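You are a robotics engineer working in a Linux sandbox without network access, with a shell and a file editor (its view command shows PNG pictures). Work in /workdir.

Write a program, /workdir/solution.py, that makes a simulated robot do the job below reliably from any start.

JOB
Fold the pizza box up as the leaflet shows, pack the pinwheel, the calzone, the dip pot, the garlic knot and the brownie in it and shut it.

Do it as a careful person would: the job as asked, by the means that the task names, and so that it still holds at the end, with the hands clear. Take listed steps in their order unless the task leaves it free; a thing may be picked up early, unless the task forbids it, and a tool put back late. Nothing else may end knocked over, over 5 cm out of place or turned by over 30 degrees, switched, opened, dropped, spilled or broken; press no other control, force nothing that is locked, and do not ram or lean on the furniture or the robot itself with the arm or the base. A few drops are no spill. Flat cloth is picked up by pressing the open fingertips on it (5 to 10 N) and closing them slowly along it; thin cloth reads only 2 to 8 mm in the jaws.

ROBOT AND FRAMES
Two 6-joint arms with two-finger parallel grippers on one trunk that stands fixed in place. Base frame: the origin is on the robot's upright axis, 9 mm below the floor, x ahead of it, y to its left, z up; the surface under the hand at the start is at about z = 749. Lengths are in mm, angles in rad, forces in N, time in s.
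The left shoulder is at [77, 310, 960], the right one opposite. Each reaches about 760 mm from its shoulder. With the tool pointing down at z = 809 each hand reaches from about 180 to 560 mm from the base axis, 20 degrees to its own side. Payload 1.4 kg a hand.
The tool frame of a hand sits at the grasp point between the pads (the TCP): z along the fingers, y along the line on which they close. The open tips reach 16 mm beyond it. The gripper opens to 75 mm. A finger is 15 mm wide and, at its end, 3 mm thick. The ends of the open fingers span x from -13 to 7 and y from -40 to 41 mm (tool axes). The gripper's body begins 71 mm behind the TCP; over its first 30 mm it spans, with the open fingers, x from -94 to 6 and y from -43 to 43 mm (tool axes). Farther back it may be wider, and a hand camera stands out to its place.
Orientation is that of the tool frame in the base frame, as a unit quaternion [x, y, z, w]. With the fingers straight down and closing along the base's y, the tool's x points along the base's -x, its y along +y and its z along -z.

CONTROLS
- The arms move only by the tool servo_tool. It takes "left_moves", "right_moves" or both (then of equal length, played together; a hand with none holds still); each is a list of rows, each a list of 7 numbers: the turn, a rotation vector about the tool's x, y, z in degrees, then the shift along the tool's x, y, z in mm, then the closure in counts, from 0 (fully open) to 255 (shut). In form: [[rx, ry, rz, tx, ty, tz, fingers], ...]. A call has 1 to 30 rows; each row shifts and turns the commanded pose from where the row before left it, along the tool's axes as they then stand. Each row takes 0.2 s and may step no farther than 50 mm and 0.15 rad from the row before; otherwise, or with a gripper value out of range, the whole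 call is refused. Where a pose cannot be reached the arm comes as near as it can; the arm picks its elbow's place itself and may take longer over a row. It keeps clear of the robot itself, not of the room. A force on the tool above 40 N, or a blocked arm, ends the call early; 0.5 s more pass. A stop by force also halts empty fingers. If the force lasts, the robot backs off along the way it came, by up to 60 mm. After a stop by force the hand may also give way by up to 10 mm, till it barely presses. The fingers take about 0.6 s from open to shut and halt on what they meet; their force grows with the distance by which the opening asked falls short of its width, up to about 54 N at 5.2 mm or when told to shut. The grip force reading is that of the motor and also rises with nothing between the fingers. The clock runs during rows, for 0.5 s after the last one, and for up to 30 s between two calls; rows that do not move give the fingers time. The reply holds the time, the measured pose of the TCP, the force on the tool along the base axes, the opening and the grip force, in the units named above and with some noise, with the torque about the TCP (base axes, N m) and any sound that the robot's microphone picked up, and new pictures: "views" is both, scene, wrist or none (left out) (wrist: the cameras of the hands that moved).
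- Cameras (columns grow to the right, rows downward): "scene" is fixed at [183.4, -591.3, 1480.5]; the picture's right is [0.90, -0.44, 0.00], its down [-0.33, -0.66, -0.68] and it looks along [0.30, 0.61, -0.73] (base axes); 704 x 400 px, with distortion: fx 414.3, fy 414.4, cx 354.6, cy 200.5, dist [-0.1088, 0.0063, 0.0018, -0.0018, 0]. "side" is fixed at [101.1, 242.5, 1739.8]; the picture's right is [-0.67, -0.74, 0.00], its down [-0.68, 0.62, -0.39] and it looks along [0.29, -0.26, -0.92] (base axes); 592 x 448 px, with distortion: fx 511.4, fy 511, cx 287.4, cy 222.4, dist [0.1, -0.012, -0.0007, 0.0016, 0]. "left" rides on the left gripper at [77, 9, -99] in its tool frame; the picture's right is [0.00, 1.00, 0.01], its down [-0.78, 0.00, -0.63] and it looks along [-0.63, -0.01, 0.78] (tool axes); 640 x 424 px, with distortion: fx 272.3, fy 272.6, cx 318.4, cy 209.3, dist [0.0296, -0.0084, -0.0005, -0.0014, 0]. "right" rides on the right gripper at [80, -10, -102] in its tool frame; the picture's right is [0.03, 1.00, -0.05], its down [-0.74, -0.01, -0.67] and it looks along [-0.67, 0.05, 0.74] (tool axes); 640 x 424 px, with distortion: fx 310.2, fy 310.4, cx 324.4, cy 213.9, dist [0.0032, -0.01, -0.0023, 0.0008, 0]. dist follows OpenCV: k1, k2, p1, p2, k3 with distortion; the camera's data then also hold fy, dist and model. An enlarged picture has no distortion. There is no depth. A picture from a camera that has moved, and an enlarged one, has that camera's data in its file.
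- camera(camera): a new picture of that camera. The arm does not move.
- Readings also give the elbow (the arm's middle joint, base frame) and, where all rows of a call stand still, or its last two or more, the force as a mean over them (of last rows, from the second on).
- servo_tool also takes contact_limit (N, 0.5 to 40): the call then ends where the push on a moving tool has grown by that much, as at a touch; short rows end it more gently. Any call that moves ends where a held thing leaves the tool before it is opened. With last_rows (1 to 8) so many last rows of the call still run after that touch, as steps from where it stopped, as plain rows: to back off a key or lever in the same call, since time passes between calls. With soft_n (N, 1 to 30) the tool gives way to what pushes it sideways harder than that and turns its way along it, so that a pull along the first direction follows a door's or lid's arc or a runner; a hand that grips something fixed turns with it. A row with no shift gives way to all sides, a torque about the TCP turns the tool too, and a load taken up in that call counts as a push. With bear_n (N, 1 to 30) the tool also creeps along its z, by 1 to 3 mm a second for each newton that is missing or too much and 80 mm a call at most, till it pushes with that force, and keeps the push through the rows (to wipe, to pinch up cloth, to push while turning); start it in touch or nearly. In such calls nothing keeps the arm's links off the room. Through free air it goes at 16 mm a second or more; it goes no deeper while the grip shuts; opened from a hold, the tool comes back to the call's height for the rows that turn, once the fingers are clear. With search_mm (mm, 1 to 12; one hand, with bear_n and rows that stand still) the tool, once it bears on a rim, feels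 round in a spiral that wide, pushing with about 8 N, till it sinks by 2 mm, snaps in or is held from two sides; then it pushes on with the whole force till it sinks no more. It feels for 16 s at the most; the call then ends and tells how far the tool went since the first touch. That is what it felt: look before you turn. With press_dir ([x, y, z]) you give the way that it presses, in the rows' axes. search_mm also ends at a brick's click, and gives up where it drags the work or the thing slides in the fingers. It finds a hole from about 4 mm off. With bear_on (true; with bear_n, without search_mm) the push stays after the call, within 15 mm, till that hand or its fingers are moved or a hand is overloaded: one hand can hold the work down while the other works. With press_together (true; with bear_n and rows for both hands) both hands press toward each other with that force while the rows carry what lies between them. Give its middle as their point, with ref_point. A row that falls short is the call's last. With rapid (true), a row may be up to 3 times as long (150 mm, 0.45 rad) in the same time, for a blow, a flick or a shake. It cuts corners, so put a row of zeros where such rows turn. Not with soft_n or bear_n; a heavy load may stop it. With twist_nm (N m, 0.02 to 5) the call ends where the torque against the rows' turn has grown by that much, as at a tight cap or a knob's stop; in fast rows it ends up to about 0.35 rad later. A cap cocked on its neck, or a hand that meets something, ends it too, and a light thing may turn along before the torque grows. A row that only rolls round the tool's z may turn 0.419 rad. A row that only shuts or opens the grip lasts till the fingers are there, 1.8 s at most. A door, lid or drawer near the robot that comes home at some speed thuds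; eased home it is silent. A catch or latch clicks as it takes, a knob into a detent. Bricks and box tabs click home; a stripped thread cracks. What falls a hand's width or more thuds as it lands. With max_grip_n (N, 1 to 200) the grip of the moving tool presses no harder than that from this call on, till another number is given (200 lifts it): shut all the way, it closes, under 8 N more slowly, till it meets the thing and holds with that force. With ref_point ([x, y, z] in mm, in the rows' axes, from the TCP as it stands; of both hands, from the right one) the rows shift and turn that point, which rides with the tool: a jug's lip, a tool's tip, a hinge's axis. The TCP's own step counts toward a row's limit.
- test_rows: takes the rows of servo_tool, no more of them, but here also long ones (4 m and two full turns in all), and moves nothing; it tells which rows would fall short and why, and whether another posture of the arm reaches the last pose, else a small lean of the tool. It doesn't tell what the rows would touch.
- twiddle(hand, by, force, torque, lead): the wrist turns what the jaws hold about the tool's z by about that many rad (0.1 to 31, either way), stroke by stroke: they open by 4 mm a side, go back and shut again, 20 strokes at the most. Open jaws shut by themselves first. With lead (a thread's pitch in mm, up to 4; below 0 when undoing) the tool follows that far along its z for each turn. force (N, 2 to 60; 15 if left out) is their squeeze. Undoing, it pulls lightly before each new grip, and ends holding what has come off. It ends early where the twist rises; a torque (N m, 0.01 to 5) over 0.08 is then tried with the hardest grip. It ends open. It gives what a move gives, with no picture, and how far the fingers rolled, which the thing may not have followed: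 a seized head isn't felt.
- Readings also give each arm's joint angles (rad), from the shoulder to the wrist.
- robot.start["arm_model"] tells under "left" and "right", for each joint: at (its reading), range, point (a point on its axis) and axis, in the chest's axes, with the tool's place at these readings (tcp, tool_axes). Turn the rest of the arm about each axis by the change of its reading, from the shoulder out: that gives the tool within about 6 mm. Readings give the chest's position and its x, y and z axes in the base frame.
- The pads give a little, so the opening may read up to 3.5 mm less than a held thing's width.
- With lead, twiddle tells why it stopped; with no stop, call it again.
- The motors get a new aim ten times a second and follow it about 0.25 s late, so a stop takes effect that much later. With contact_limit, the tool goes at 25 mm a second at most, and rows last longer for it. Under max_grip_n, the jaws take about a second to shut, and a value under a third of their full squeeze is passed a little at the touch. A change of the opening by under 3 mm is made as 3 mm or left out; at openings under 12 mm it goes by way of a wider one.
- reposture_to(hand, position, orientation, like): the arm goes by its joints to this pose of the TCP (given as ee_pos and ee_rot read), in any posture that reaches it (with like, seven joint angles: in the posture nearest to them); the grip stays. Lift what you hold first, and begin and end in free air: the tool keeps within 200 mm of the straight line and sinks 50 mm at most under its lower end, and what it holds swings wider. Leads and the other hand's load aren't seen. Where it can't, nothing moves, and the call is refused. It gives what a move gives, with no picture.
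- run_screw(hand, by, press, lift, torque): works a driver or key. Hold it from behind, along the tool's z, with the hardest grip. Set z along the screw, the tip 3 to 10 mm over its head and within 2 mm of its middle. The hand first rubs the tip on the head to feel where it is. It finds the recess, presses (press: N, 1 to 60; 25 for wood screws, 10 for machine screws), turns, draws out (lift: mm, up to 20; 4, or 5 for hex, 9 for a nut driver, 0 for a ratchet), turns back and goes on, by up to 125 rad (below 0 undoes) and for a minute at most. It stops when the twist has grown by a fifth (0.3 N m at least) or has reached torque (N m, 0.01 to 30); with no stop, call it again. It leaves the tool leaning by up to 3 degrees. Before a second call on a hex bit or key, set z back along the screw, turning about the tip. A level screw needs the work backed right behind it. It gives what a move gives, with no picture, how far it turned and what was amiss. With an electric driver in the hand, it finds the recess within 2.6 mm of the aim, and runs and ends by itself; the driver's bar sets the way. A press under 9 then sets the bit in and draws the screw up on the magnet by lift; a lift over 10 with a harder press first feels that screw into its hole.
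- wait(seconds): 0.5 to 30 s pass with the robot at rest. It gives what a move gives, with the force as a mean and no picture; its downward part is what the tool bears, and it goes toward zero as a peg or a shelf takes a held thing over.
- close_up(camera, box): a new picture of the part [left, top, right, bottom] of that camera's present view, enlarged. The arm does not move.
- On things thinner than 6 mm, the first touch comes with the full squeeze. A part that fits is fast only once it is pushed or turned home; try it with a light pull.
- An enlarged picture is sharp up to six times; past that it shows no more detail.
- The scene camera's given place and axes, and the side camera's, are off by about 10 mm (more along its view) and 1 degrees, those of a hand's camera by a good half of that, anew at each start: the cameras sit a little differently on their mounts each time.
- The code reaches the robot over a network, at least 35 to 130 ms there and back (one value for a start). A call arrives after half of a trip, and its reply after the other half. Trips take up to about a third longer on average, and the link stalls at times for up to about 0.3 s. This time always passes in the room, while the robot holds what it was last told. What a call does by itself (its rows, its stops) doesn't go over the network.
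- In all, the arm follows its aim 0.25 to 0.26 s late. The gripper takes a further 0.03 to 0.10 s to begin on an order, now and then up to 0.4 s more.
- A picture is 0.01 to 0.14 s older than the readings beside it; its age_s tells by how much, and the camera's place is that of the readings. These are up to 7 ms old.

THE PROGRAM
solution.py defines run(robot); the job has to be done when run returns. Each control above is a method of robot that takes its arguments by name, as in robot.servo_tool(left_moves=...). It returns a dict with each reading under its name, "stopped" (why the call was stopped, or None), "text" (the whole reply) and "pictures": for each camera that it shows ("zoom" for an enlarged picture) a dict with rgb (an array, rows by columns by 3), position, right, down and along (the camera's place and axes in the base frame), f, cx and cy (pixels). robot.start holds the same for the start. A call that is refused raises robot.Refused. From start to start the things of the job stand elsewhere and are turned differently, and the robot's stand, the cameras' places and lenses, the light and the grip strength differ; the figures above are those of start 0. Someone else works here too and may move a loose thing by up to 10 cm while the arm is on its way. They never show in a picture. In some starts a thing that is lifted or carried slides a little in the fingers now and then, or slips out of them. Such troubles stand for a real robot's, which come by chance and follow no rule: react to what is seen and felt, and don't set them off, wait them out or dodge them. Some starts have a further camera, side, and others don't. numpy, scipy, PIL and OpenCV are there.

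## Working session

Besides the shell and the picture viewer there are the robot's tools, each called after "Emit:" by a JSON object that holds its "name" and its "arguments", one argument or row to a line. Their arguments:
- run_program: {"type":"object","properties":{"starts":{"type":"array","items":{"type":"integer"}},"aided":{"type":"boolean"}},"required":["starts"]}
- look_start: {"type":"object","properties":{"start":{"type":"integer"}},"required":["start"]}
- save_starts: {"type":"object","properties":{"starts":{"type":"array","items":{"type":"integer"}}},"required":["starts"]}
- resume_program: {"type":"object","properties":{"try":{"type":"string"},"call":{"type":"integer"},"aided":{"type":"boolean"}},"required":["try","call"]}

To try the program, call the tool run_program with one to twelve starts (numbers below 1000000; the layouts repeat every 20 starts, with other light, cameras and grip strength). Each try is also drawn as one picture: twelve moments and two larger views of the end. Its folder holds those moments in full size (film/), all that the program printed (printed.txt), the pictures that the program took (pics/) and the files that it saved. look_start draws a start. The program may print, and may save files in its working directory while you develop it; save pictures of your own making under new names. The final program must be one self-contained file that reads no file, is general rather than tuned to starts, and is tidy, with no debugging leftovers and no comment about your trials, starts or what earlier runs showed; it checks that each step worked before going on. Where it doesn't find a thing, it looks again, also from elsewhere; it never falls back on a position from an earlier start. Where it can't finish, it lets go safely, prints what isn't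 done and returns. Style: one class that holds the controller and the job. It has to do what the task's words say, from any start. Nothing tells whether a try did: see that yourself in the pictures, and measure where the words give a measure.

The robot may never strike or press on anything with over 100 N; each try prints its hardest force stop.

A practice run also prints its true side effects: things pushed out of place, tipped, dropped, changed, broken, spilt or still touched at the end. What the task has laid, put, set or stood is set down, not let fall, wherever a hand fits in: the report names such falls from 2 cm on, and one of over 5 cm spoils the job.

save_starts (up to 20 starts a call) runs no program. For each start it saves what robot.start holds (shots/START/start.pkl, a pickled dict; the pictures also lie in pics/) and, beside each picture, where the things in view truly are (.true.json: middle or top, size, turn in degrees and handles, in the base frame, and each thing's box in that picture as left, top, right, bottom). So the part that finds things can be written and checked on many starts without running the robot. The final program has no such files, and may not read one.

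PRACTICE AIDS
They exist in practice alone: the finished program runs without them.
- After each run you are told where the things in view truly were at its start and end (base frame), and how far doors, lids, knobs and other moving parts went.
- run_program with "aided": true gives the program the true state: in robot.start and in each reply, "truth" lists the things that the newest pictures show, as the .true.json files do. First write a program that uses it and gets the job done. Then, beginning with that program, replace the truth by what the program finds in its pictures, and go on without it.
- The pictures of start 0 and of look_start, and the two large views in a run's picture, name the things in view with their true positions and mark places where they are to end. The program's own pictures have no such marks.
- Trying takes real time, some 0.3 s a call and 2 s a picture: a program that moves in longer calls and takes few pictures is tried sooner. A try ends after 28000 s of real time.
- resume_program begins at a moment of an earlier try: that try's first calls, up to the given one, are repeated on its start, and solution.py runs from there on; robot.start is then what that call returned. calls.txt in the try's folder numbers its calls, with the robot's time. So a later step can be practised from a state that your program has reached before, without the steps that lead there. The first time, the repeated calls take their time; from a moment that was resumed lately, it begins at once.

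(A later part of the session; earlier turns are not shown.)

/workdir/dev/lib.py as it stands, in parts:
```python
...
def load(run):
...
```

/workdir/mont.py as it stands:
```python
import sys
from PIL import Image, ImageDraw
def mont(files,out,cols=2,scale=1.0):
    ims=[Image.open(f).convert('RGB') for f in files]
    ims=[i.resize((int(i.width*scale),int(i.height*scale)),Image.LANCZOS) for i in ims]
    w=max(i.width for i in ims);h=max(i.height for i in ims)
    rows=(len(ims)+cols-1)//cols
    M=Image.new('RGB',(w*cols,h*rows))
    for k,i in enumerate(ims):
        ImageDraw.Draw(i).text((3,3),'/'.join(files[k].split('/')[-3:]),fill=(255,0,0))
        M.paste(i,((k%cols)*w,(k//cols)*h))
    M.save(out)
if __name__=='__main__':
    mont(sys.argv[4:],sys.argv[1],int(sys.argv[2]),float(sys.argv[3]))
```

```bash
cd /workdir && cat src/b_motion.py src/c_calib.py
```

```text
class Trouble(Exception):
    """A step could not be done as planned."""


class PizzaBoxJob:
    """The controller of the two arms and the job itself."""

    def __init__(self, robot):
        self.robot = robot
        self.reading = robot.start
        self.grip = {hand: 0 for hand in SIDE}
        self.command = {hand: chain(hand, self.joints(hand))[:2] for hand in SIDE}
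        self.errors = {hand: unpack_errors(np.zeros(34)) for hand in SIDE}
        self.friction = {hand: FRICTION.copy() for hand in SIDE}
        self.bias = {hand: np.zeros(6) for hand in SIDE}
        self.fixed, self.mount = {}, {}
        for name, picture in robot.start["pictures"].items():
            view = self.as_view(name, picture)
            if name in SIDE:
                tip, axes = self.command[name]
                self.mount[name] = (axes.T @ (view["position"] - tip), axes.T @ view["axes"])
            else:
                self.fixed[name] = view
        self.box = dict.fromkeys([*PANELS, "x", "y", "z", "yaw"], 0.0)

    # ------------------------------------------------------------------ moving

    def joints(self, hand):
        """The motors' angles, sharpened by the finer reading of the tool's place."""
        j, s = self.reading[hand + "_joint angles"], -SIDE[hand]
        q = np.array([s * j[0], j[1], j[3], j[4], s * (j[5] - np.pi / 2), s * j[6]])
        axes = chain(hand, q)[1]
        fine = inverse(hand, self.reading[hand + "_ee_pos"] + axes @ TIP, axes)
        return fine if np.max(np.abs(fine - q)) < 0.02 else q

    def lag(self, hand):
        """How far each motor is from its command."""
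        return self.joints(hand) - inverse(hand, *self.command[hand])

    def pose(self, hand):
        """The true place of the fingertip and the true axes of the tool."""
        lag = np.clip(self.lag(hand) / (0.5 * FRICTION), -1, 1)
        return true_pose(hand, self.joints(hand), self.errors[hand], lag)

    def motor_angles(self, hand, tip, axes):
        """What the motors read when the fingertip truly has this pose."""
        errors = self.errors[hand]
        back = turned(errors["lean"]).T
        tip, axes = back @ (tip - shoulder(hand) - errors["foot"]) + shoulder(hand), back @ axes
        q = inverse(hand, tip, axes)
        q = inverse(hand, tip + chain(hand, q)[0] - chain(hand, q, errors["links"])[0], axes)
        return q - errors["zero"] - errors["sag"] * gravity_torques(hand, q)

    def play(self, tracks, **options):
        """Send lists of commanded joint angles, one entry a row, to one or both arms."""
        poses = {}
        for hand, track in tracks.items():
            self.note("OUT OF RANGE", hand, np.degrees(min(track, key=slack))) if min(map(slack, track)) < -0.03 else 0
            stops = [chain(hand, np.clip(q, LOWER - [0, 0, 0.12, 0, 0, 0], UPPER))[:2] for q in track]
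            poses[hand] = between(self.command[hand], stops, 46, 0.145)
        count = max(map(len, poses.values()))
        for first in range(0, count, 30):
            rows, command = {hand + "_moves": [] for hand in tracks}, dict(self.command)
            for hand in tracks:
                for index in range(first, min(first + 30, count)):
                    (p0, r0), (p1, r1) = command[hand], poses[hand][min(index, len(poses[hand]) - 1)]
                    row = [*np.degrees(turn_of(r0.T @ r1)), *(r0.T @ (p1 - r1 @ TIP - p0) + TIP)]
                    rows[hand + "_moves"].append([*map(float, row), int(self.grip[hand])])
                    command[hand] = (p1, r1)
            verdict = self.robot.test_rows(**rows)["text"]
            if "short" in verdict:
                raise Trouble(verdict[verdict.find("("):])
            self.reading, self.command = self.robot.servo_tool(**rows, **options), command
            if self.reading["stopped"]:
                self.command = {hand: chain(hand, self.joints(hand))[:2] for hand in SIDE}
                return False
        return True

    def lead(self, hand, q, way):
        """What a command needs beyond q for joints that move that way (-1 to 1) to get there."""
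        friction = self.friction[hand].copy()
        friction[1] *= 0.3 + 0.075 * abs(gravity_torques(hand, q)[1])
        return friction * way + self.bias[hand]

    def track(self, hand, stops, step, rest):
        """Commands that take the fingertip through stops: (place, axes) or (place, axes, force)."""
        q0, way, track = self.joints(hand), np.zeros(6), []
        for tip, axes, *force in between(self.pose(hand), stops, step, min(0.12, step / 100)):
            q = self.motor_angles(hand, tip, axes)
            way = np.clip(way + (q - q0) / np.radians(0.15), -1, 1)
            push = joint_torques(hand, q, *force) / STIFFNESS if force else 0.0
            track.append(q + self.lead(hand, q, way) + push)
            q0 = q
        return track + track[-1:] * rest

    def move(self, step=30, rest=0, squeeze=None, **ways):
        options = {"max_grip_n": squeeze} if squeeze else {}
        return self.play({hand: self.track(hand, stops, step, rest) for hand, stops in ways.items()}, **options)

    def swing(self, rest=0, **goals):
        """Go to poses in free air along straight lines of the joints."""
        tracks = {}
        for hand, (tip, axes) in goals.items():
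            q0, q1 = self.joints(hand), self.motor_angles(hand, tip, axes)
            start = self.pose(hand)
            count = int(max(np.linalg.norm(tip - start[0]) / 32, np.max(np.abs(q1 - q0)) / 0.12)) + 1
            stops = []
            for share in np.linspace(0, 1, count + 1)[1:]:
                p, r = true_pose(hand, q0 + (q1 - q0) * share, self.errors[hand])
                p[2] = max(p[2], min(start[0][2], tip[2]))
                stops.append((p, r))
            tracks[hand] = self.track(hand, stops, 44, rest)
        return self.play(tracks)

    def parking(self, hand):
        return (np.array([230.0, 520.0 * SIDE[hand], 990.0]), facing(180 + 40 * SIDE[hand]))

    def park(self, *hands):
        self.swing(**{hand: self.parking(hand) for hand in hands})

    def at(self, x, y, z):
        """A point of the box frame in the base frame."""
        return self.along([x, y, z]) + [self.box["x"], self.box["y"], self.box["z"]]

    def along(self, vector):
        """A direction or axes of the box frame in the base frame."""
        return rz(np.radians(self.box["yaw"])) @ np.asarray(vector, float)

    # ------------------------------------------------------------------ pictures

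    @staticmethod
    def as_view(name, picture):
        axes = np.stack([picture["right"], picture["down"], picture["along"]], 1)
        return {"name": name, "rgb": np.asarray(picture["rgb"]), "axes": turned(turn_of(axes)),
                "position": np.array(picture["position"], float), "f": picture["f"],
                "fy": picture.get("fy", picture["f"]), "cx": picture["cx"], "cy": picture["cy"],
                "dist": np.array(picture.get("dist", np.zeros(5)), float)}

    def camera_pose(self, hand, tip, axes, errors):
        lens, aim = self.mount[hand]
        return tip + axes @ (lens + errors["lens"]), axes @ turned(errors["aim"]) @ aim

    def look(self, name):
        """A new picture, with the camera's place as well as it is known."""
        view = self.as_view(name, self.robot.camera(camera=name)["pictures"][name])
        if name in SIDE:
            view["position"], view["axes"] = self.camera_pose(name, *self.pose(name), self.errors[name])
        else:
            view["position"], view["axes"] = self.fixed[name]["position"], self.fixed[name]["axes"]
        return view

    # ------------------------------------------------------------------ calibration on the flat blank

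    def find_blank(self, views, table):
        """Set the box's pose to where the outline of the flat blank fits the views best."""
        cell = 4.0
        xs, ys = np.arange(-150, 950, cell), np.arange(-800, 900, cell)
        grid = np.stack([*np.meshgrid(xs, ys, indexing="ij"), np.full((len(xs), len(ys)), table)], -1)
        best = (-np.inf, None)
        for view in views:
            pixels, inside = project(view, grid)
            plan = np.log(sample(view["rgb"].min(2).astype(np.float32), pixels) + 40)
            plan = cv2.GaussianBlur(plan, (0, 0), 1.2)
            slope = np.stack(np.gradient(plan), -1)
            slope = np.float32(slope / (np.linalg.norm(slope, axis=-1, keepdims=True) + 0.02) * inside[..., None])
            for yaw in np.arange(-60, 60.1, 1.5):
                r = rz(np.radians(yaw))[:2, :2]
                cells = np.round(EDGE_POINTS[:, :2] @ r.T / cell).astype(int)
                low = cells.min(0)
                pattern = np.zeros((*(cells.max(0) - low + 1), 2), np.float32)
                np.add.at(pattern, tuple((cells - low).T), -EDGE_NORMALS[:, :2] @ r.T)
                _, score, _, (j, i) = cv2.minMaxLoc(cv2.matchTemplate(slope, pattern, cv2.TM_CCORR))
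                if score > best[0]:
                    best = (score, {"x": xs[i - low[0]], "y": ys[j - low[1]], "z": table - CARD, "yaw": yaw})
        self.box.update(best[1])
        return best[0] / len(EDGE_POINTS)

    def fit_camera(self, view, doubt):
        """The camera's pose in the box frame from the flat blank's outline; doubt is in degrees."""
        turn = self.along(np.eye(3))
        first = turn.T @ (view["position"] - self.at(0, 0, 0))
        view = {**view, "position": first, "axes": turn.T @ view["axes"]}
        light = view["rgb"].min(2).astype(np.float32)
        pixels, inside = project(view, EDGE_POINTS - 12 * EDGE_NORMALS)
        if inside.sum() < 60:
            return None
        white = np.percentile(sample(light, pixels[inside]), 75)
        dark = cv2.morphologyEx(np.uint8(view["rgb"].max(2) < 0.3 * white), cv2.MORPH_OPEN, np.ones((9, 9)))
        free = 1 - cv2.dilate(dark, np.ones((9, 9)))
        soft = cv2.GaussianBlur(np.clip(light / white, 0.5, 0.9), (0, 0), 2.5)
        scale = 0.015 * np.linalg.norm(EDGE_POINTS - first, axis=1, keepdims=True)
        pairs = np.stack([EDGE_POINTS - scale * EDGE_NORMALS, EDGE_POINTS + scale * EDGE_NORMALS])[:, ::3]

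        def contrast(axes):
            pixels, inside = project({**view, "axes": axes}, pairs)
            values = sample(soft, pixels)
            return np.sum(np.clip(values[0] - values[1], -0.15, 0.15) * inside.all(0) * sample(free, pixels[1], 0))

        steps = np.radians(np.linspace(-doubt, doubt, int(doubt / 1.2) * 2 + 1))
        view["axes"] = max((view["axes"] @ turned([a, b, c]) for a in steps for b in steps
                            for c in 0.7 * steps[::2]), key=contrast)
        light = cv2.GaussianBlur(light, (0, 0), 0.7)

        def shifted(x):
            return {**view, "position": view["position"] + x[:3], "axes": view["axes"] @ turned(x[3:] / 200)}

        for reach in (14, 10, 7, 4, 3, 2, 2)[0 if doubt > 4 else 2:]:
            pixels, inside = project(view, EDGE_POINTS)
            along = unit(project(view, EDGE_POINTS + 0.5 * np.cross(UP, EDGE_NORMALS))[0] - pixels)
            normals = along[:, ::-1] * [-1, 1]
            offsets, strength = self.strongest_edge(light, pixels, normals, reach)
            found = pixels + normals * offsets[:, None]
            inside &= sample(free, found, 0) > 0
            use = inside & (strength > 0.03 * white)
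            if use.sum() < 60:
                return None

            def misfit(x):
                miss = np.sum((project(shifted(x), EDGE_POINTS[use])[0] - found[use]) * normals[use], 1)
                return np.r_[miss, (view["position"] + x[:3] - first) / 30]

            fit = least_squares(misfit, np.zeros(6), loss="cauchy", f_scale=reach / 5)
            view = shifted(fit.x)
        share = np.sum(np.abs(fit.fun[:-3]) < 0.8) / inside.sum()
        if share < 0.6:
            return None
        spread = np.linalg.inv(fit.jac.T @ fit.jac / 0.6 ** 2 + 1e-4 * np.eye(6)) + 0.3 ** 2 * np.eye(6)
        return {**view, "weight": np.linalg.inv(np.linalg.cholesky(spread)), "white": white, "share": share}

    @staticmethod
    def strongest_edge(image, pixels, normals, reach):
        """How far along each normal the image darkens most steeply, and by how much."""
        steps = np.arange(-reach - 1, reach + 1.01, 0.5)
        profiles = sample(image, pixels[:, None] + normals[:, None] * steps[:, None], 3)
        drops = profiles[:, :-2] - profiles[:, 2:]
        best, rows = drops[:, 1:-1].argmax(1) + 1, np.arange(len(pixels))
        before, peak, after = drops[rows, best - 1], drops[rows, best], drops[rows, best + 1]
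        fine = np.clip(0.25 * (before - after) / np.minimum(before - 2 * peak + after, -1e-6), -0.5, 0.5)
        return steps[best + 1] + fine, peak * (peak >= np.maximum(before, after))

    def find_fingertips(self, hand, view):
        """The pixels of those open fingertips that show against a bright ground."""
        lens, aim = self.mount[hand]
        guesses, _ = project({**view, "position": lens, "axes": aim}, TIP_CORNERS - TIP)
        roots, _ = project({**view, "position": lens, "axes": aim}, [[0, -47, -45], [0, 47, -45]])
        light = cv2.resize(view["rgb"].max(2).astype(np.float32), None, fx=3, fy=3, interpolation=cv2.INTER_CUBIC)
        tips = []
        for index, (guess, root) in enumerate(zip(np.int32(guesses * 3), np.int32(roots * 3))):
            left, top = guess[0] - 180, max(guess[1] - 180, 0)
            window = light[top:root[1], left:left + 360]
            black = np.percentile(window, 4)
            _, labels, stats, _ = cv2.connectedComponentsWithStats(np.uint8(window < 0.55 * black + 0.45 * view["white"]))
            if len(stats) < 2:
                continue
            ys, xs = np.nonzero(labels == 1 + stats[1:, 4].argmax())
            if ys.min() > 10 and np.ptp(xs[ys < ys.min() + 45]) < 75:
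                tips.append((index, (np.array([left + xs[ys < ys.min() + 5].mean() + 0.5, top + ys.min()])) / 3 - 0.5))
        return tips

    def calibration_poses(self, hand, view, count):
        """Varied poses above the blank from which the hand's camera sees much of its outline."""
        random, options = np.random.default_rng(0), []
        for _ in range(3000):
            tip = self.at(*random.uniform([-140, -200, 60], [140, 300, 150]))
            axes = facing(*random.uniform([0, -35, -35], [360, 10, 35]))
            q = self.motor_angles(hand, tip, axes)
            lens, aim = self.camera_pose(hand, tip, axes, self.errors[hand])
            if slack(q) < 0.1 or min(lens[0], (tip + axes @ [-95, 0, -90])[0], chain(hand, q)[2][4, 0]) < 210:
                continue
            pixels, inside = project({**view, "position": lens, "axes": aim}, self.along(EDGE_POINTS.T).T + self.at(0, 0, 0))
            if np.sum(inside & (pixels[:, 1] < 290)) > 230:
                options.append((q, tip, axes))
        angles = np.array([option[0] for option in options])
        scaled = angles / angles.std(0)
        chosen = [int(np.argmin(np.linalg.norm(scaled - scaled.mean(0), axis=1)))]
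        while len(chosen) < count:
            chosen.append(int(np.argmax(np.linalg.norm(scaled[:, None] - scaled[chosen], axis=2).min(1))))
        return [options[k][1:] for k in sorted(chosen, key=lambda k: angles[k, 5] * SIDE[hand])]

    def survey(self, hand):
        """Look at the flat blank from many poses; note what each tells about the arm."""
        shots, tips, lags = [], [], []
        self.grip[hand] = 0
        for tip, axes in self.calibration_poses(hand, self.look(hand), 12):
            before = self.joints(hand)
            self.swing(rest=3, **{hand: (tip, axes)})
            q = self.joints(hand)
            lags.append((q - before, self.lag(hand), gravity_torques(hand, q)))
            shot = self.fit_camera(self.look(hand), 9)
            if shot:
                shots.append({**shot, "q": q, "lag": np.clip(self.lag(hand) / (0.5 * FRICTION), -1, 1),
                              "load": gravity_torques(hand, q)})
                tips += self.find_fingertips(hand, shot)
        self.park(hand)
        moved, lag, load = np.array(lags).transpose(1, 2, 0)
        for j in range(6):
            way = np.sign(moved[j]) * (0.3 + 0.075 * np.abs(load[j]) if j == 1 else 1)
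            use = np.abs(moved[j]) > 0.03
            rows = np.r_[np.c_[way, np.ones(len(way))][use], [[1, 0], [0, 1.5]]]
            fit = np.linalg.lstsq(rows, np.r_[-lag[j][use], FRICTION[j], 0], rcond=None)[0]
            self.friction[hand][j], self.bias[hand][j] = fit
        return shots, {k: np.median([p for i, p in tips if i == k], 0) for k in {i for i, _ in tips}}

    def adjust(self, shots, tips, fixed):
        """Fit the errors of both arms and the blank's pose to all that the cameras saw."""
        keys = ("x", "y", "z", "yaw")

        def miss(shot, position, axes, x):
            turn = rz(np.radians(x[3])).T
            return np.r_[turn @ (position - x[:3]) - shot["position"],
                         200 * cv2.Rodrigues(shot["axes"].T @ turn @ axes)[0][:, 0]]

        def arm_misfit(hand, x, vector):
            errors, parts = unpack_errors(vector), [vector]
            for shot in shots[hand]:
                pose = true_pose(hand, shot["q"], errors, shot["lag"], shot["load"])
                parts.append(shot["weight"] @ miss(shot, *self.camera_pose(hand, *pose, errors), x))
            lens, aim = self.camera_pose(hand, TIP, np.eye(3), errors)
            pixels, _ = project({**shots[hand][0], "position": lens, "axes": aim}, TIP_CORNERS)
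            return np.concatenate(parts + [(pixels[k] - seen) / 0.7 for k, seen in tips[hand].items()])

        def misfit(x):
            parts = [arm_misfit("left", x, x[4:38]), arm_misfit("right", x, x[38:])]
            for name, shot in fixed.items():
                parts.append(miss(shot, self.fixed[name]["position"], self.fixed[name]["axes"], x) / [12, 12, 12, 3, 3, 3])
            return np.concatenate(parts)

        x = least_squares(misfit, np.r_[[self.box[k] for k in keys], np.zeros(68)], max_nfev=8, method="trf").x
        fit = least_squares(misfit, x, loss="soft_l1", f_scale=2.5, max_nfev=8)
        self.box.update(zip(keys, fit.x))
        self.errors = {"left": unpack_errors(fit.x[4:38]), "right": unpack_errors(fit.x[38:])}
        for name, shot in fixed.items():
            self.fixed[name].update(position=self.at(*shot["position"]), axes=self.along(shot["axes"]))
        return float(np.sqrt(np.mean(fit.fun ** 2)))

    def calibrate(self):
        """Find the blank and use it to measure how the arms and cameras truly stand."""
        self.park(*SIDE)
        fixed, places = {}, []
        for name in self.fixed:
            view = self.look(name)
            self.find_blank([view], 745.0)
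            if shot := self.fit_camera(view, 3):
                fixed[name] = shot
                turn = view["axes"] @ shot["axes"].T
                places.append([*(view["position"] - turn @ shot["position"]), np.degrees(np.arctan2(turn[1, 0], turn[0, 0]))])
        self.box.update(zip(("x", "y", "z", "yaw"), np.mean(places, 0)))
        self.note("blank", places, {n: s["share"] for n, s in fixed.items()})
        shots, tips = {}, {}
        for hand in SIDE:
            shots[hand], tips[hand] = self.survey(hand)
            self.note(hand, np.array([s["share"] for s in shots[hand]]), tips[hand], np.degrees(self.friction[hand]), np.degrees(self.bias[hand]))
        rms = self.adjust(shots, tips, fixed)
        self.note("adjusted", rms, [self.box[k] for k in ("x", "y", "z", "yaw")])
        self.keep("cal", (shots, tips, fixed))
```

```bash
cd /workdir && cat dev/devrun.py dev/prim.py dev/x3.py build.py last.sh
```

```text
import pickle, time, base64, zlib, traceback, copy
np.set_printoptions(precision=1, suppress=True, linewidth=220)
TRUE = {'left side':'near side','right side':'far side','left front ear':'near front ear','right front ear':'far front ear','left back ear':'near back ear','right back ear':'far back ear','front wall':'front wall','wall top':'wall top','inner wall':'inner wall','back wall':'back wall','lid':'lid','left lid wing':'near wing','right lid wing':'far wing','lid flap':'flap'}
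def strip(o):
    if isinstance(o, dict): return {k: (np.zeros(v.shape[:2]+(0,), np.uint8) if k == 'rgb' else strip(v)) for k, v in o.items()}
    if isinstance(o, (list, tuple)): return type(o)(strip(v) for v in o)
    return copy.deepcopy(o)
def fmt(v):
    if isinstance(v, (float, np.floating)): return '%.2f' % v if abs(v) < 10 else '%.1f' % v
    if isinstance(v, dict): return '{' + ', '.join(f'{k}: {fmt(x)}' for k, x in v.items()) + '}'
    if isinstance(v, (list, tuple)): return '[' + ', '.join(fmt(x) for x in v) + ']'
    return str(v)
class Tap:
    def __init__(s, robot):
        s.r = robot; s.start = robot.start; s.Refused = robot.Refused; s.n = 0; s.log = []; s.truth = {}; s.job = None
    def __getattr__(s, name):
        f = getattr(s.r, name)
        def g(**k):
            r = f(**k); s.n += 1
            if name == 'test_rows': return r
            for t in r.get('truth') or []: s.truth[t['name']] = {**t, 'n': s.n}
            s.log.append({**strip(r), 'n': s.n, 'call': name, 'state': s.job.state() if r.get('pictures') else None, 'cmd': dict(s.job.command)})
            extra = [l for l in r['text'].split('\n') if name == 'servo_tool' and not l.startswith(('clock', 'left_', 'right_', 'chest', 'left joints', 'right joints', 'stops so far'))]
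            if r.get('stopped') or extra: s.job.note('!!', r.get('stopped'), extra)
            return r
        return g
class Dev(PizzaBoxJob):
    def __init__(s, robot):
        t = Tap(robot); t.job = s; s.kept = {}; s.out = open('notes.txt', 'w')
        super().__init__(t)
        if STATE:
            st = pickle.loads(zlib.decompress(base64.b64decode(STATE))); t.n = st.pop('n'); s.__dict__.update(st)
    def state(s): return {**strip({k: v for k, v in s.__dict__.items() if k not in ('robot', 'kept', 'out')}), 'n': s.robot.n}
    def note(s, *a): print(f'[{s.robot.n} {s.reading["clock"]:.0f}s]', *map(fmt, a), file=s.out, flush=True)
    def keep(s, k, v): s.kept[k] = strip(v)
    def mark(s, k): s.kept['mark ' + k] = s.state(); s.note('MARK', k)
    def local(s, h): return rz(-np.radians(s.box['yaw'])) @ (s.pose(h)[0] - s.at(0, 0, 0))
    def tr(s, tag='', pic=False):
        if pic: s.shot()
        T = s.robot.truth; n = s.robot.n
        if 'pizza box' not in T: return
        b = T['pizza box']; short = lambda k: ''.join(w[0] for w in k.split()) if k not in ('front wall', 'lid', 'flap') else k.split()[0]
        s.note(tag, 'hh%d' % ball_gap(*[arm_balls(h, *s.pose(h), s.reading[h + '_gripper_width']) for h in SIDE]), 'T', *['%d' % v for v in b['centre']], 'yaw %d' % b['yaw'], ('tilt %s' % b['tilt']) if b.get('tilt') else '', '?' if b['n'] != n else '',
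               ' '.join('%s=%.1f%s' % (short(v), T['pizza box ' + k]['now'], '' if T['pizza box ' + k]['n'] == n else '?') for k, v in TRUE.items() if 'pizza box ' + k in T and abs(T['pizza box ' + k]['now']) > .15))
    def shot(s, p=(0, 0, 20), w=420, cams=('scene', 'side')):
        for c in cams:
            v = s.fixed[c]; P = s.at(*p); (u, vv), _ = project(v, P); r = v['f'] * w / 2 / np.linalg.norm(P - v['position']); H, W = v['rgb'].shape[:2]
            s.robot.close_up(camera=c, box=[int(max(0, u - r)), int(max(0, vv - r * .7)), int(min(W, u + r)), int(min(H, vv + r * .7))])
def run(robot):
    j = Dev(robot)
    try: experiment(j)
    except Exception: j.note('\n'.join([l for l in traceback.format_exc().split('\n') if '^^' not in l and not l.startswith('  File')][2:]))
    pickle.dump(j.robot.log, open('log.pkl', 'wb')); pickle.dump(j.kept, open('kept.pkl', 'wb'))
def force(j,h):
    q=j.joints(h); tip,_,P,A=chain(h,q); J=np.cross(A,tip-P)/1000; w=1/(FRICTION*STIFFNESS)
    return rz(-np.radians(j.box['yaw']))@np.linalg.lstsq(J*w[:,None],-(j.lag(h)+j.bias[h])*STIFFNESS*w,rcond=None)[0]
D=np.radians
def S(j,p,R,C=TIP,f=(0,0,0),m=(0,0,0)):
    R=j.along(R); o=R@(np.array(C)-TIP); return (j.at(*p)-o,R,j.along(f),j.along(m)+np.cross(o,j.along(f))/1000)
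def loc(j,h,C=TIP):
    p,r=j.pose(h); return rz(-np.radians(j.box['yaw']))@(p+r@(np.array(C)-TIP)-j.at(0,0,0))
def rel(j,h,v,step=20):
    p,r=j.pose(h); j.move(step=step,**{h:[(p+j.along(v),r)]})
def truebox(j):
    T=j.robot.truth
    if not T: j.look('side')
    n=T['pizza box']['n']; A=[[0,0]]; B=[T['pizza box']['centre'][:2]]
    for k,v in TRUE.items():
        t=T.get('pizza box '+k)
        if t: j.box[v]=t['now']
        if t and t['n']==n and PANELS[v][0]=='base': A.append(PANELS[v][1]); B.append(t['pivot'][:2])
    a=np.array(A)@[1,1j]; b=np.array(B)@[1,1j]; y=np.angle(np.vdot(a-a.mean(),b-b.mean())+2000*np.exp(1j*D(T['pizza box']['yaw']))); c=b.mean()-a.mean()*np.exp(1j*y)
    t=np.array([c.real,c.imag,np.degrees(y)])
    if not hasattr(j,'off'): j.off=np.array([j.box[k] for k in ('x','y','yaw')])-t
    j.box.update(zip(('x','y','yaw'),t+j.off))
def hold(j,h,p,R,f=15):
    j.grip[h]=SHUT; p=np.array(p,float)
    j.swing(**{h:S(j,p+[0,0,90],R)[:2]}); j.move(step=12,rest=1,**{h:[S(j,p+[0,0,5],R),S(j,p,R),S(j,p,R,f=-3*UP),S(j,p,R,f=-f/2*UP),S(j,p,R,f=-f*UP)]})
def T(j,h,t,C=TIP):
    z=rz(-D(j.box['yaw']))@j.pose(h)[1][:,2]
    j.tr(t+' C'+str(loc(j,h,C))+' tilt'+str(np.degrees(np.arctan2(z[:2],-z[2])))+' F'+str(force(j,h))+' w%.1f g%.0f'%(j.reading[h+'_gripper_width'],j.reading[h+'_gripper_force']))
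def follow(j,h,stops,C=TIP,tag='',cap=14,gain=.7,step=5,load=None,holder=None):
    load=np.zeros(3) if load is None else load
    for p,R,f,m in stops:
        o=R@(np.array(C)-TIP); k={h:[(p,R,f+load,m+np.cross(o,load)/1000)]}
        if holder: k[OTHER[h]]=[(*holder[:2],holder[2]-(f+load)*[.7,.7,0])]
        j.move(step=step,**k)
        p1,R1=j.pose(h); e=p+o-p1-R1@(np.array(C)-TIP); tip,_,P,A=chain(h,j.joints(h)); J=np.cross(A,tip+o-P)
        load=load+gain*np.linalg.solve(J.T@(J/STIFFNESS[:,None])/1000,e); load*=min(1,cap/np.linalg.norm(load))
        if tag: B=rz(-D(j.box['yaw'])); j.tr(tag+' C'+str(loc(j,h,C))+' e'+str(B@e)+' F'+str(B@(f+load))+' w%.1f'%j.reading[h+'_gripper_width'])
    return load
def pinch(j,h,heading,H,out,L,top=36,N=23,G=20,M=.1):
    H=np.array(H,float); out=np.array(out,float); ax=np.cross(out,UP); R0=facing(heading); s=np.sign(R0[:,1]@out)
    B=(1.5,37.5*s,16); A=(1.5,-37.5*s,16); Rr=lambda a:turned(ax*D(a))@R0; E=H+L*out
    j.grip[h]=0
    j.swing(**{h:S(j,E+10*out+[0,0,90],Rr(-4),B)[:2]})
    j.move(step=10,rest=1,**{h:[S(j,E+10*out+[0,0,5],Rr(-4),B),S(j,E+10*out,Rr(-4),B,-UP)]}); T(j,h,'down',B)
    PA=E-68*out+3*UP
    j.move(step=3,rest=1,**{h:[S(j,PA,Rr(-2.3),A,-N*UP*k,-ax*.075*5) for k in (.2,.4,.7,1)]}); T(j,h,'press',B)
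    j.grip[h]=SHUT
    j.move(step=3,rest=3,squeeze=G,**{h:[S(j,PA,Rr(-2.3),A,-N*UP,-ax*.075*6)]}); T(j,h,'shut'); a=j.reading[h+'_gripper_width']-L; W=[]
    for z in np.linspace(6,top,6):
        v=np.array([a+L*np.cos(D(z))+1*np.sin(D(z)),L*np.sin(D(z))-1.5-np.cos(D(z))]); w=np.linalg.norm(v); psi=np.degrees(np.arctan2(v[1],v[0])); A=(1.5,-w/2*s,16)
        W.append(S(j,PA,Rr(psi),A,-N*UP,ax*M*min(1,z/30)))
    j.move(step=12,**{h:W}); T(j,h,'up',A)
    j.grip[h]=0; j.move(step=12,squeeze=200,**{h:[S(j,PA,Rr(psi),A,-UP*f) for f in (12,4,0)]+[S(j,PA+60*UP,Rr(psi/2),A)]}); T(j,h,'off')
def push(j,h,R,C,H,out,a0,a1,k=.15,L=50.8,holder=None):
    H=np.array(H,float)+1.5*UP; out=np.array(out,float); rest=a0
    def P(z):
        d=out*np.cos(D(z))+UP*np.sin(D(z)); t=-out*np.sin(D(z))+UP*np.cos(D(z))
        p=H+L*d-UP*min(14,L*d[2]) if z<90 else H+(L-14)*d
        f=k*min(1,(z-rest)/max(10,.8*rest))/np.interp(z,[80,100],[L,L-14])*1000*t-np.interp(z,[30,60],[4,0])*d
        return S(j,p-1.5*t,R,C,f)
    j.grip[h]=0; p=P(a0)[0]+j.along(8*out); j.swing(**{h:(p+70*UP,j.along(R))}); j.move(step=12,**{h:[(p,j.along(R))]})
    follow(j,h,[P(a) for a in [*np.linspace(a0,a1,int((a1-a0)/12)+2),a1]],C,'push',holder=holder)
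    j.move(step=12,**{h:[P(a)[:2] for a in np.linspace(a1,.45*a1,5)]}); rel(j,h,(0,0,40)); T(j,h,'off')
def ear(j,h,name,top,r=38,dip=24,pitch=0,first=0):
    truebox(j); sx=1 if 'far' in name else -1; sy=1 if 'back' in name else -1
    w=sx*sy; d0=90*sy; H=np.array([96.5*sx,98.2*sy,50-dip])
    lean=sx*45*np.cos(D(j.box[name.split()[0]+' side']))
    def P(a,dz=0,m=0,x=0):
        d=d0+w*a; hd=d if sx>0 else d+180
        return S(j,H+r*np.array([np.cos(D(d)),np.sin(D(d)),0])+[lean*max(0,1-(a-first)/30 if a else 1),0,dz],facing(hd+w*x,pitch),m=m*w*UP)
    j.grip[h]=60; j.swing(**{h:P(0,60,0,first)[:2]}); j.move(step=12,rest=1,**{h:[P(0,0,0,first)]}); T(j,h,'in')
    j.grip[h]=SHUT; j.move(rest=6,squeeze=25,**{h:[P(0,0,0,first)]}); T(j,h,'shut')
    for a0,a1 in ((first,top),):
        j.move(step=12,rest=20,**{h:[P(a,2,.03) for a in np.linspace(a0,a1,26)]}); T(j,h,'to %d'%a1)
    j.move(step=12,**{h:[P(a,2) for a in np.linspace(top,85,10)]})
    j.grip[h]=170; j.move(step=12,squeeze=200,**{h:[P(85,2),P(85,4),P(85,60)]}); T(j,h,'off')
def gaps(j,h):
    b=arm_balls(h,*j.pose(h),j.reading[h+'_gripper_width']); F=panel_frames(j.box)
    g=sorted((panel_gaps(b,F,n).min(),n) for n in PANELS if n!='base')[:3]; j.note(h,'gaps',' '.join('%s %d,'%(n,v) for v,n in g))
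def yz(a): return np.array([0,-np.cos(D(a)),np.sin(D(a))])

def frontup(j):
    h='right'; R=rx(D(35))@facing(180); C=(1.5,-37.5,15); j.grip[h]=0
    RL=facing(90,-20); G=np.array([-97,30,28.]); j.grip['left']=60
    j.swing(left=S(j,G+70*UP,RL)[:2],right=S(j,(0,-225,90),R,C)[:2]); j.move(step=12,rest=1,left=[S(j,G,RL)],right=[S(j,(0,-225,1),R,C)])
    j.grip['left']=SHUT; j.move(rest=3,left=[S(j,G,RL)])
    j.move(step=8,rest=1,left=[S(j,G+25*UP,RL)])
    H=np.array([0,-101.5,1.5]); L=106.3
    j.move(step=8,rest=1,right=[S(j,(0,-195,1),R,C)])
    j.move(step=8,rest=1,right=[S(j,H+(L-14)*yz(15),R,C)],left=[S(j,G,RL),S(j,G,RL,f=-15*UP)]); truebox(j)
    j.move(step=10,right=[S(j,H+(L-14)*yz(a),R,C,1.5*yz(a+90)) for a in (30,45,60,75,88)]); T(j,h,'arc',C)
    j.move(step=15,right=[S(j,H+(L-14)*yz(a),R,C) for a in (75,60,45)]+[S(j,(0,-220,70),R,C),S(j,(0,-270,70),R,C)]); T(j,h,'off',C)
def gripaxes(b,d):
    z=-unit(np.array([*b,0.])); x=np.array([*d,0.]); x=unit(x-z*(x@z)); return np.stack([x,np.cross(z,x),z],1)
def on(B,n,p,R): r,t=panel_frames(B)[n]; return r@p+t,r@R
def carry(j,h,x,y,yaw,dz=4):
    p,R=loc(j,h),rz(-D(j.box['yaw']))@j.pose(h)[1]; a=S(j,p+dz*UP,R); j.box.update(x=x,y=y,yaw=yaw)
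    j.move(step=12,rest=1,**{h:[a,S(j,p+dz*UP,R),S(j,p,R),S(j,p,R,f=-8*UP)]}); truebox(j); T(j,h,'carried'); return p,R
def twist(j,h,n,p,R,top,first=0,dwell=20,back=88,e1=None):
    truelid(j); e0=j.box['back wall']; e1=e1 or e0
    def P(w,out=0,m=0):
        B={**j.box,n:w,'back wall':e0+(e1-e0)*w/top}; q,r=on(B,n,p,R); return q-r[:,2]*out,r,np.zeros(3),m*panel_frames(B)[n][0]@[*PANELS[n][2],0]
    j.grip[h]=0; j.swing(**{h:P(first,80)[:2]}); j.move(step=15,rest=1,**{h:[P(first)]}); T(j,h,'in')
    j.grip[h]=SHUT; j.move(rest=3,**{h:[P(first)]}); T(j,h,'shut')
    j.move(step=12,rest=dwell,**{h:[P(a,0,.15*min(1,a/20)) for a in np.linspace(first,top,26)]}); T(j,h,'to %d'%top); j.shot((0,180,120),500)
    j.move(step=12,**{h:[P(a) for a in np.linspace(top,back,10)]})
    j.grip[h]=100; j.move(step=15,**{h:[P(back),P(back),P(back,80)]}); T(j,h,'off')

def truelid(j):
    for c in ('scene','side','left','right'):
        j.look(c); T=j.robot.truth; t=[T[k] for k in T if T[k]['n']==j.robot.n and k.startswith('pizza box') and 'lid' in k]
        if t: break
    truebox(j)
    def res(v):
        F=panel_frames({**j.box,'back wall':v[0],'lid':v[1]}); out=[(v[1]-j.box['lid'])*.5]
        for e in t:
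            n=TRUE[e['name'][10:]]; out+=list(F[n][0]@[*PANELS[n][1],1.5]+F[n][1]-e['pivot'])
        return out
    v=least_squares(res,[45,10]).x; j.box['back wall'],j.box['lid']=v; j.note('lid',v,[e['name'] for e in t])
def experiment(j):
    h='left'; RL=rx(D(-35))@facing(180); C=TIP; j.grip[h]=SHUT; R0=rx(D(-80))@facing(180); H=np.array([40,101.5,1.5]); L=230
    j.move(step=30,left=[S(j,H+340*yz(156),R0,C),S(j,H+L*yz(156),R0,C)])
    j.move(step=20,rest=20,left=[S(j,H+L*yz(180-a),rx(D(min(-35,a-110)))@facing(180),C) for a in (30,45,60,75,90)]+[S(j,H+51*UP+175*yz(90-a),RL,C) for a in (15,32)]); j.look('scene'); T(j,h,'top',C)
    j.move(step=25,left=[S(j,H+L*yz(180-a),RL,C) for a in (100,85,70)]+[S(j,H+330*yz(130),RL,C)]); j.mark('raised')
    for sx,n in ((-1,'near wing'),(1,'far wing')):
        twist(j,h,n,(sx*120,305,1.5),gripaxes((sx*np.sin(D(22)),np.cos(D(22))),(-sx,0)),157); j.mark(n)
    twist(j,h,'flap',(0,362,1.5),gripaxes((-.3,1),(-1,0)),100,back=58,e1=20); j.shot((0,180,120),500); j.tr(); j.mark('flap')
"""build.py EXP [RUN MARK]: dev build.  build.py final: the final program."""
import sys,glob,pickle,base64,zlib,re
src=''.join(open(f).read() for f in sorted(glob.glob('/workdir/src/*.py')))
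if sys.argv[1]=='final':
    src=''.join(l for l in src.splitlines(True) if not re.match(r'\s*self\.(note|keep|mark|tr|shot)\(',l))
else:
    st=''
    if len(sys.argv)>2:
        d=glob.glob(f'/workdir/runs/{sys.argv[2]}*')[0]; k=pickle.load(open(d+'/kept.pkl','rb'))['mark '+sys.argv[3]]
        print('resume',d.split('/')[-1],'call',k['n']); st=base64.b64encode(zlib.compress(pickle.dumps(k))).decode()
    src+=f'\nSTATE={st!r}\n'+open('/workdir/dev/devrun.py').read()+open('/workdir/dev/prim.py').read()+open(f'/workdir/dev/{sys.argv[1]}.py').read()
compile(src,'solution.py','exec'); open('/workdir/solution.py','w').write(src)
#!/bin/bash
# last.sh [n pics] [cols] [scale]: notes of the newest run, montage of its last pictures in pics/m.png
d=$(ls -d /workdir/runs/*/ | sort | tail -1); echo $d; cat $d/notes.txt | sed "s, L \[.*\] T , T ," | cut -c1-${W:-260}
[ -n "$1" ] && python3 /workdir/mont.py /workdir/pics/m.png ${2:-2} ${3:-0.7} $(ls $d/pics/*${K:-zoom}.png | sort -V | tail -$1)
```

View /workdir/pics/m.png

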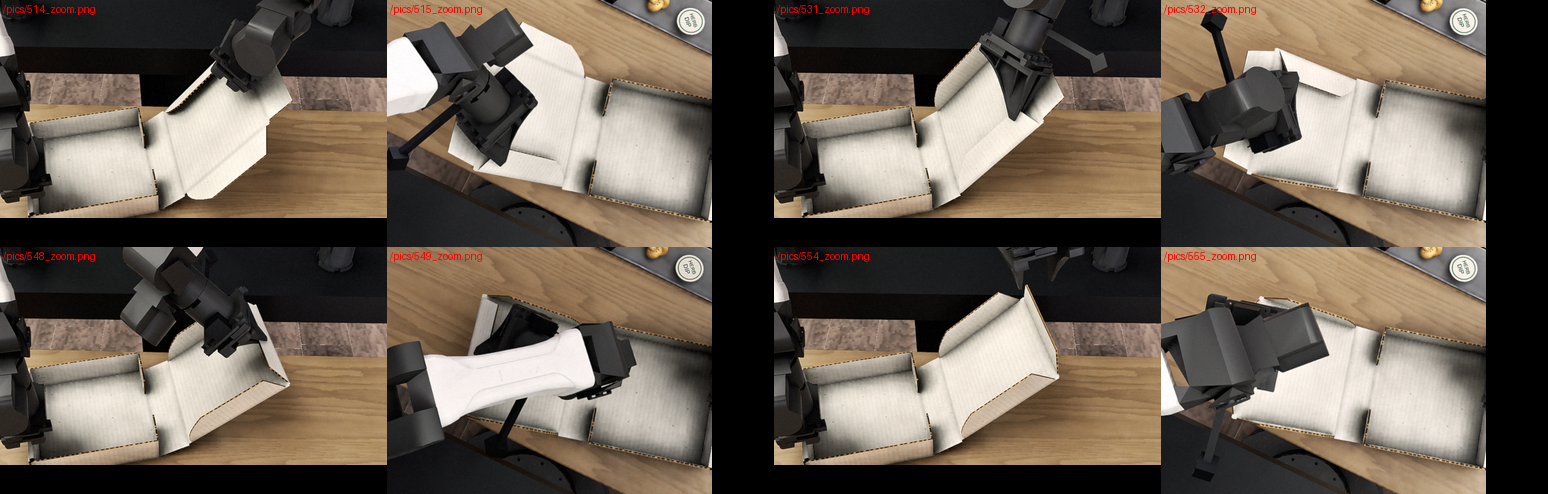

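View /workdir/start0/pics/000_scene.png

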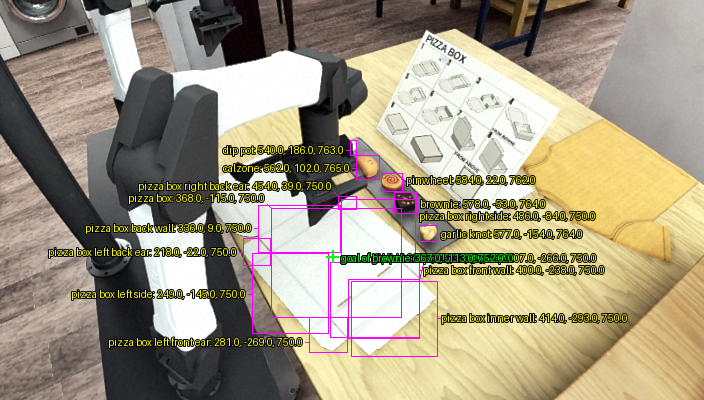

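```bash
cd /workdir && ./last.sh; cat dev/lib.py dev/layouts.py dev/s1.py; python3 -c "
import json
for t in json.load(open('shots/7/pics/000_scene.true.json')) if True else []: print(json.dumps(t)[:330])
" 2>&1 | head -40; ls shots/7 shots/7/pics pics | head -80
```

```text
/workdir/runs/037_start7/
[437 572s] top C[ 44.1  15.  196.7] tilt[  1.  -34.1] F[-0.4 -2.  -1.7] w0.0 g36 hh78 T 357 -137 740 yaw 13   ns=90.3 fs=87.1 ffe=-68.9 front=89.7 wt=78.0 iw=102.4 lid=31.4 flap=1.4
[439 576s] MARK raised
[440 576s] lid [35.6 15. ] [pizza box lid flap, pizza box lid, pizza box right lid wing]
[446 586s] in C[-118.2  240.1  146.1] tilt[ 28.9 -40. ] F[ 2.4 -3.3 -4.9] w74.7 g0 hh297 T 355 -139 740 yaw 15   ns=90.3 fs=87.1 ffe=-68.9 front=89.7 wt=78.0 iw=102.4 lid=12.8 nw=-0.2 flap=1.4
[448 588s] shut C[-118.4  239.   147.1] tilt[ 28.9 -40.4] F[-1.4  2.3 -1.5] w2.1 g50 hh320 T 355 -139 740 yaw 15   ns=90.3 fs=87.1 ffe=-68.9 front=89.7 wt=78.1 iw=102.3 lid=13.2 nw=-1.3 flap=1.3
[452 598s] to 157 C[-69.9 235.5 153. ] tilt[-22.1 -29.1] F[ 2.1 -0.2  7.7] w2.1 g50 hh256 T 359 -137 740 yaw 13   ns=90.3 fs=87.1 ffe=-68.9 front=89.7 wt=78.0 iw=102.4 lid=14.3 nw=152.6 flap=-20.2
[458 606s] off C[-94.9 241.2 240.2] tilt[  2.  -18.4] F[-1.7  2.7  9.3] w46.2 g0 hh225 T 358 -138 740 yaw 13   ns=90.3 fs=87.1 nfe=89.6 ffe=-68.9 front=89.7 wt=78.1 iw=102.3 lid=12.6? nw=88.3 flap=-8.6
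[458 606s] MARK near wing
[459 606s] lid [35.7 14.4] [pizza box lid flap, pizza box left lid wing]
[459 606s] OUT OF RANGE left [ -1.2  58.1  41.  101.7  41.    1.2]
[463 613s] in C[124.6 244.8 149.4] tilt[-26.3 -39.5] F[-0.4 -2.5  0. ] w75.0 g0 hh276 T 357 -138 740 yaw 13   ns=90.3 fs=87.1 nfe=89.6 ffe=-68.9 front=89.7 wt=78.1 iw=102.3 lid=12.6? nw=88.3? flap=-8.6
[465 614s] shut C[123.3 243.7 150. ] tilt[-27.  -40.1] F[-2.  -1.7 -0.5] w2.1 g50 hh299 T 357 -138 740 yaw 13   ns=90.3 fs=87.1 nfe=89.6 ffe=-68.9 front=89.7 wt=78.2 iw=102.3 lid=12.6? nw=88.3? flap=-8.6
[469 625s] to 157 C[ 61.6 234.6 154.3] tilt[ 22.5 -30.9] F[ 3.4 -3.2 -2.9] w2.1 g51 hh269 T 358 -139 740 yaw 13   ns=90.3? fs=87.1 nfe=89.6 ffe=-68.9 front=89.7 wt=78.2 iw=102.3 lid=19.8 nw=88.3? fw=155.3 flap=-11.8
[475 633s] off C[ 94.1 243.9 244. ] tilt[  0.9 -18.6] F[-2.   1.4  8.1] w45.9 g0 hh236 T 358 -139 740 yaw 13   ns=90.3 fs=87.1 nfe=89.6 ffe=-68.9 front=89.7 wt=78.2 iw=102.3 lid=17.5? nw=88.3? fw=89.3 flap=-8.6
[475 633s] MARK far wing
[476 633s] lid [28.3 17.2] [pizza box lid flap, pizza box right lid wing]
[480 640s] in C[  1.5 295.6 175.6] tilt[ 24.4 -44.9] F[ 1.9 -6.5 -6.3] w75.0 g0 hh330 T 358 -139 740 yaw 13   ns=90.3 fs=87.1 nfe=89.6 ffe=-68.9 front=89.7 wt=78.2 iw=102.3 lid=11.8 nw=88.3? fw=89.3? flap=-8.6
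[482 642s] shut C[  2.4 295.  175.9] tilt[ 24.9 -45. ] F[-2.  -0.4  0.3] w2.1 g50 hh353 T 358 -139 740 yaw 13   ns=90.3 fs=87.1 nfe=89.6 ffe=-68.9 front=89.7 wt=78.2 iw=102.3 lid=12.0 nw=88.3? fw=89.3? flap=0.9
[482 642s] OUT OF RANGE left [-49.4  43.4  80.1  96.7 -39.4 -65.2]
[486 652s] to 100 C[  6.4 292.7 142.2] tilt[26.  46.5] F[ 0.9 -4.1 -0.4] w2.1 g50 hh133 T 359 -139 740 yaw 13   ns=90.3? fs=87.1? nfe=89.6 ffe=-68.9 front=89.7 wt=78.2 iw=102.3 lid=16.3 nw=88.3 fw=89.2 flap=101.1
[488 652s] OUT OF RANGE left [-49.4  43.3  80.   95.9 -36.8 -65.5]
[492 658s] off C[-21.9 284.7 236.3] tilt[17.8  8.8] F[-2.  -0.7 10.3] w45.9 g0 hh240 T 358 -140 740 yaw 13   ns=90.3 fs=87.1 nfe=89.6 ffe=-68.9 front=89.7 wt=78.2 iw=102.3 lid=13.1? nw=88.3 fw=89.2? flap=57.8
[494 658s]  hh240 T 358 -140 740 yaw 13   ns=90.3 fs=87.1 nfe=89.6 ffe=-68.9 front=89.7 wt=78.2 iw=102.3 lid=12.2? nw=88.3 fw=89.2? flap=57.8
[494 658s] MARK flap
import glob,pickle,json,os,sys
exec(''.join(open(f).read() for f in sorted(glob.glob('/workdir/src/*.py'))))
np.set_printoptions(precision=2,suppress=True,linewidth=200)
PizzaBoxJob.note=lambda s,*a:print(*a)
PizzaBoxJob.keep=PizzaBoxJob.mark=PizzaBoxJob.tr=lambda s,*a,**k:None
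class Fake:
    def __init__(s,st): s.start=st
def from_start(n): return PizzaBoxJob(Fake(pickle.load(open(f'/workdir/shots/{n}/start.pkl','rb'))))
def true_start(n):
    return {t['name']:t for f in glob.glob(f'/workdir/shots/{n}/pics/*.true.json') for t in json.load(open(f))['things']}
def rundir(run): return glob.glob(f'/workdir/runs/{run}*')[0]
def kept(run): return pickle.load(open(rundir(run)+'/kept.pkl','rb'))
def from_state(st):
    import copy
    j=PizzaBoxJob.__new__(PizzaBoxJob); j.__dict__.update(copy.deepcopy(st)); return j
def load(run):
    d=rundir(run); log=pickle.load(open(d+'/log.pkl','rb'))
    fs=[f for f in sorted(glob.glob(d+'/pics/*.png'),key=lambda f:int(os.path.basename(f).split('_')[0])) if '/000_' not in f][::-1]
    for e in log[::-1]:
        for k,p in (e.get('pictures') or {}).items():
            f=next(f for f in fs if f.endswith(k+'.png')); fs.remove(f)
            p['rgb']=cv2.imread(f)[:,:,::-1].copy(); p['file']=f
    return log
exec(open('/workdir/dev/lib.py').read())
S=0.30; W,H=420,230; ims=[]
for n in range(20):
    T=true_start(n); T2=true_start(n+20); T={**T2,**T}; b=T['pizza box']
    im=np.full((H,W,3),255,np.uint8); px=lambda p:np.int32([(W/2-(p[1]-50)*S),H-(p[0])*S])
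    R=rz(np.radians(b['yaw']))[:2,:2]
    for k,v in PANELS.items(): cv2.polylines(im,[np.array([px(R@p+b['centre'][:2]) for p in v[3]])],True,(0,0,0),1)
    F=[T[k] for k in ('pinwheel','calzone','dip pot','garlic knot','brownie') if k in T]
    for f in F: cv2.circle(im,tuple(px(f['centre'])),int(f['size'][0]/2*S),(0,120,255),-1)
    t=T.get('baking tray')
    if t:
        r=rz(np.radians(t['yaw']))[:2,:2]; cv2.polylines(im,[np.array([px(r@(np.array(s)*t['size'][:2]/2)+t['centre'][:2]) for s in ((1,1),(1,-1),(-1,-1),(-1,1))])],True,(128,128,128),1)
    for y in (300,-300): cv2.circle(im,tuple(px((60,y))),5,(255,0,0),-1); cv2.circle(im,tuple(px((60,y))),int(500*S),(255,200,200),1)
    cv2.line(im,tuple(px((130,350))),tuple(px((130,-350))),(255,0,0),1); cv2.rectangle(im,(0,0),(W-1,H-1),(0,0,0))
    cv2.putText(im,'%d: %d %d %d'%(n,*b['centre'][:2],b['yaw']),(4,14),0,0.45,(0,0,200),1); ims.append(im)
    print(n,b['centre'],b['yaw'],t and (t['centre'],t['size'],t['yaw']))
cv2.imwrite('/workdir/pics/m.png',np.vstack([np.hstack(ims[i:i+4]) for i in range(0,20,4)]))
exec(open('/workdir/dev/lib.py').read())
D=np.radians
def box(x,y,yaw,**k): return {**dict.fromkeys(PANELS,0.),'x':x,'y':y,'z':742,'yaw':yaw,**{a.replace('_',' '):v for a,v in k.items()}}
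def grip(b,d):
    z=-unit(np.array([*b,0.])); x=np.array([*d,0.]); x=unit(x-z*(x@z)); return np.stack([x,np.cross(z,x),z],1)
def on(B,n,p,R): r,t=panel_frames(B)[n]; return r@p+t,r@R

def ok(h,p,r,w): return min(slack(inverse(h,p,r)),plate_gaps(arm_balls(h,p,r,w)).min()/100)
def wing(h,x,y,yaw,sx,e0,e1,t,first=0,flip=1):
    n='far wing' if sx>0 else 'near wing'; R=grip((sx*np.sin(D(t)),np.cos(D(t))),(-sx*flip,flip*1e-3)); m=9
    for w,e in zip(np.linspace(first,157,6),(e0,(e0+e1)/2,e1,e1,e1,e1)):
        p,r=on({**box(x,y,yaw,back_wall=e),n:w},n,(sx*120,305,1.5),R); m=min(m,ok(h,p,r,3))
        if w==first: m=min(m,ok(h,p,r,60),ok(h,p-50*r[:,2],r,60))
    return m
def flap(h,x,y,yaw,e0,e1,t,top=100):
    R=grip((-np.sin(D(t)),np.cos(D(t))),(-1,0)); m=9
    for w,e in zip(np.linspace(0,top,5),np.linspace(e0,e1,5)):
        p,r=on(box(x,y,yaw,back_wall=e,flap=w),'flap',(0,362,1.5),R); m=min(m,ok(h,p,r,3))
        if w==0: m=min(m,ok(h,p,r,60),ok(h,p-50*r[:,2],r,60))
    return m
if __name__=='__main__':
 for x in (320,350,380):
  for yaw in (0,13,25):
    print(x,yaw,end=': ')
    for y in (-275,-200,-137,-50):
        print('%d[n%3d/%3d f%3d/%3d fl%3d]'%(y,*np.degrees([max(wing('left',x,y,yaw,-1,31,e,22) for e in (35,50,65)),wing('left',x,y,yaw,-1,31,50,22,25),max(wing('left',x,y,yaw,1,31,e,22) for e in (35,50,65)),wing('left',x,y,yaw,1,31,40,22,25),max(flap('left',x,y,yaw,31,30,t) for t in (0,20,40))])),end=' ')
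    print()
"time_s"
"things"
pics:
blank.png
f14.png
f17.png
f20.png
f23.png
f26.png
f29.png
f32.png
f33.png
f34.png
f35.png
f36.png
f37.png
f38.png
f39.png
f4.png
f41.png
f44.png
f47.png
f5.png
f50.png
f53.png
f56.png
f59.png
f60.png
f61.png
f62.png
f63.png
f64.png
f65.png
f66.png
m.png
m1.png
m2.png
m3.png

shots/7:
pics
start.pkl

shots/7/pics:
000_left.json
000_left.png
000_left.true.json
000_right.json
000_right.png
000_right.true.json
000_scene.json
000_scene.png
000_scene.true.json
000_side.json
000_side.png
000_side.true.json
```

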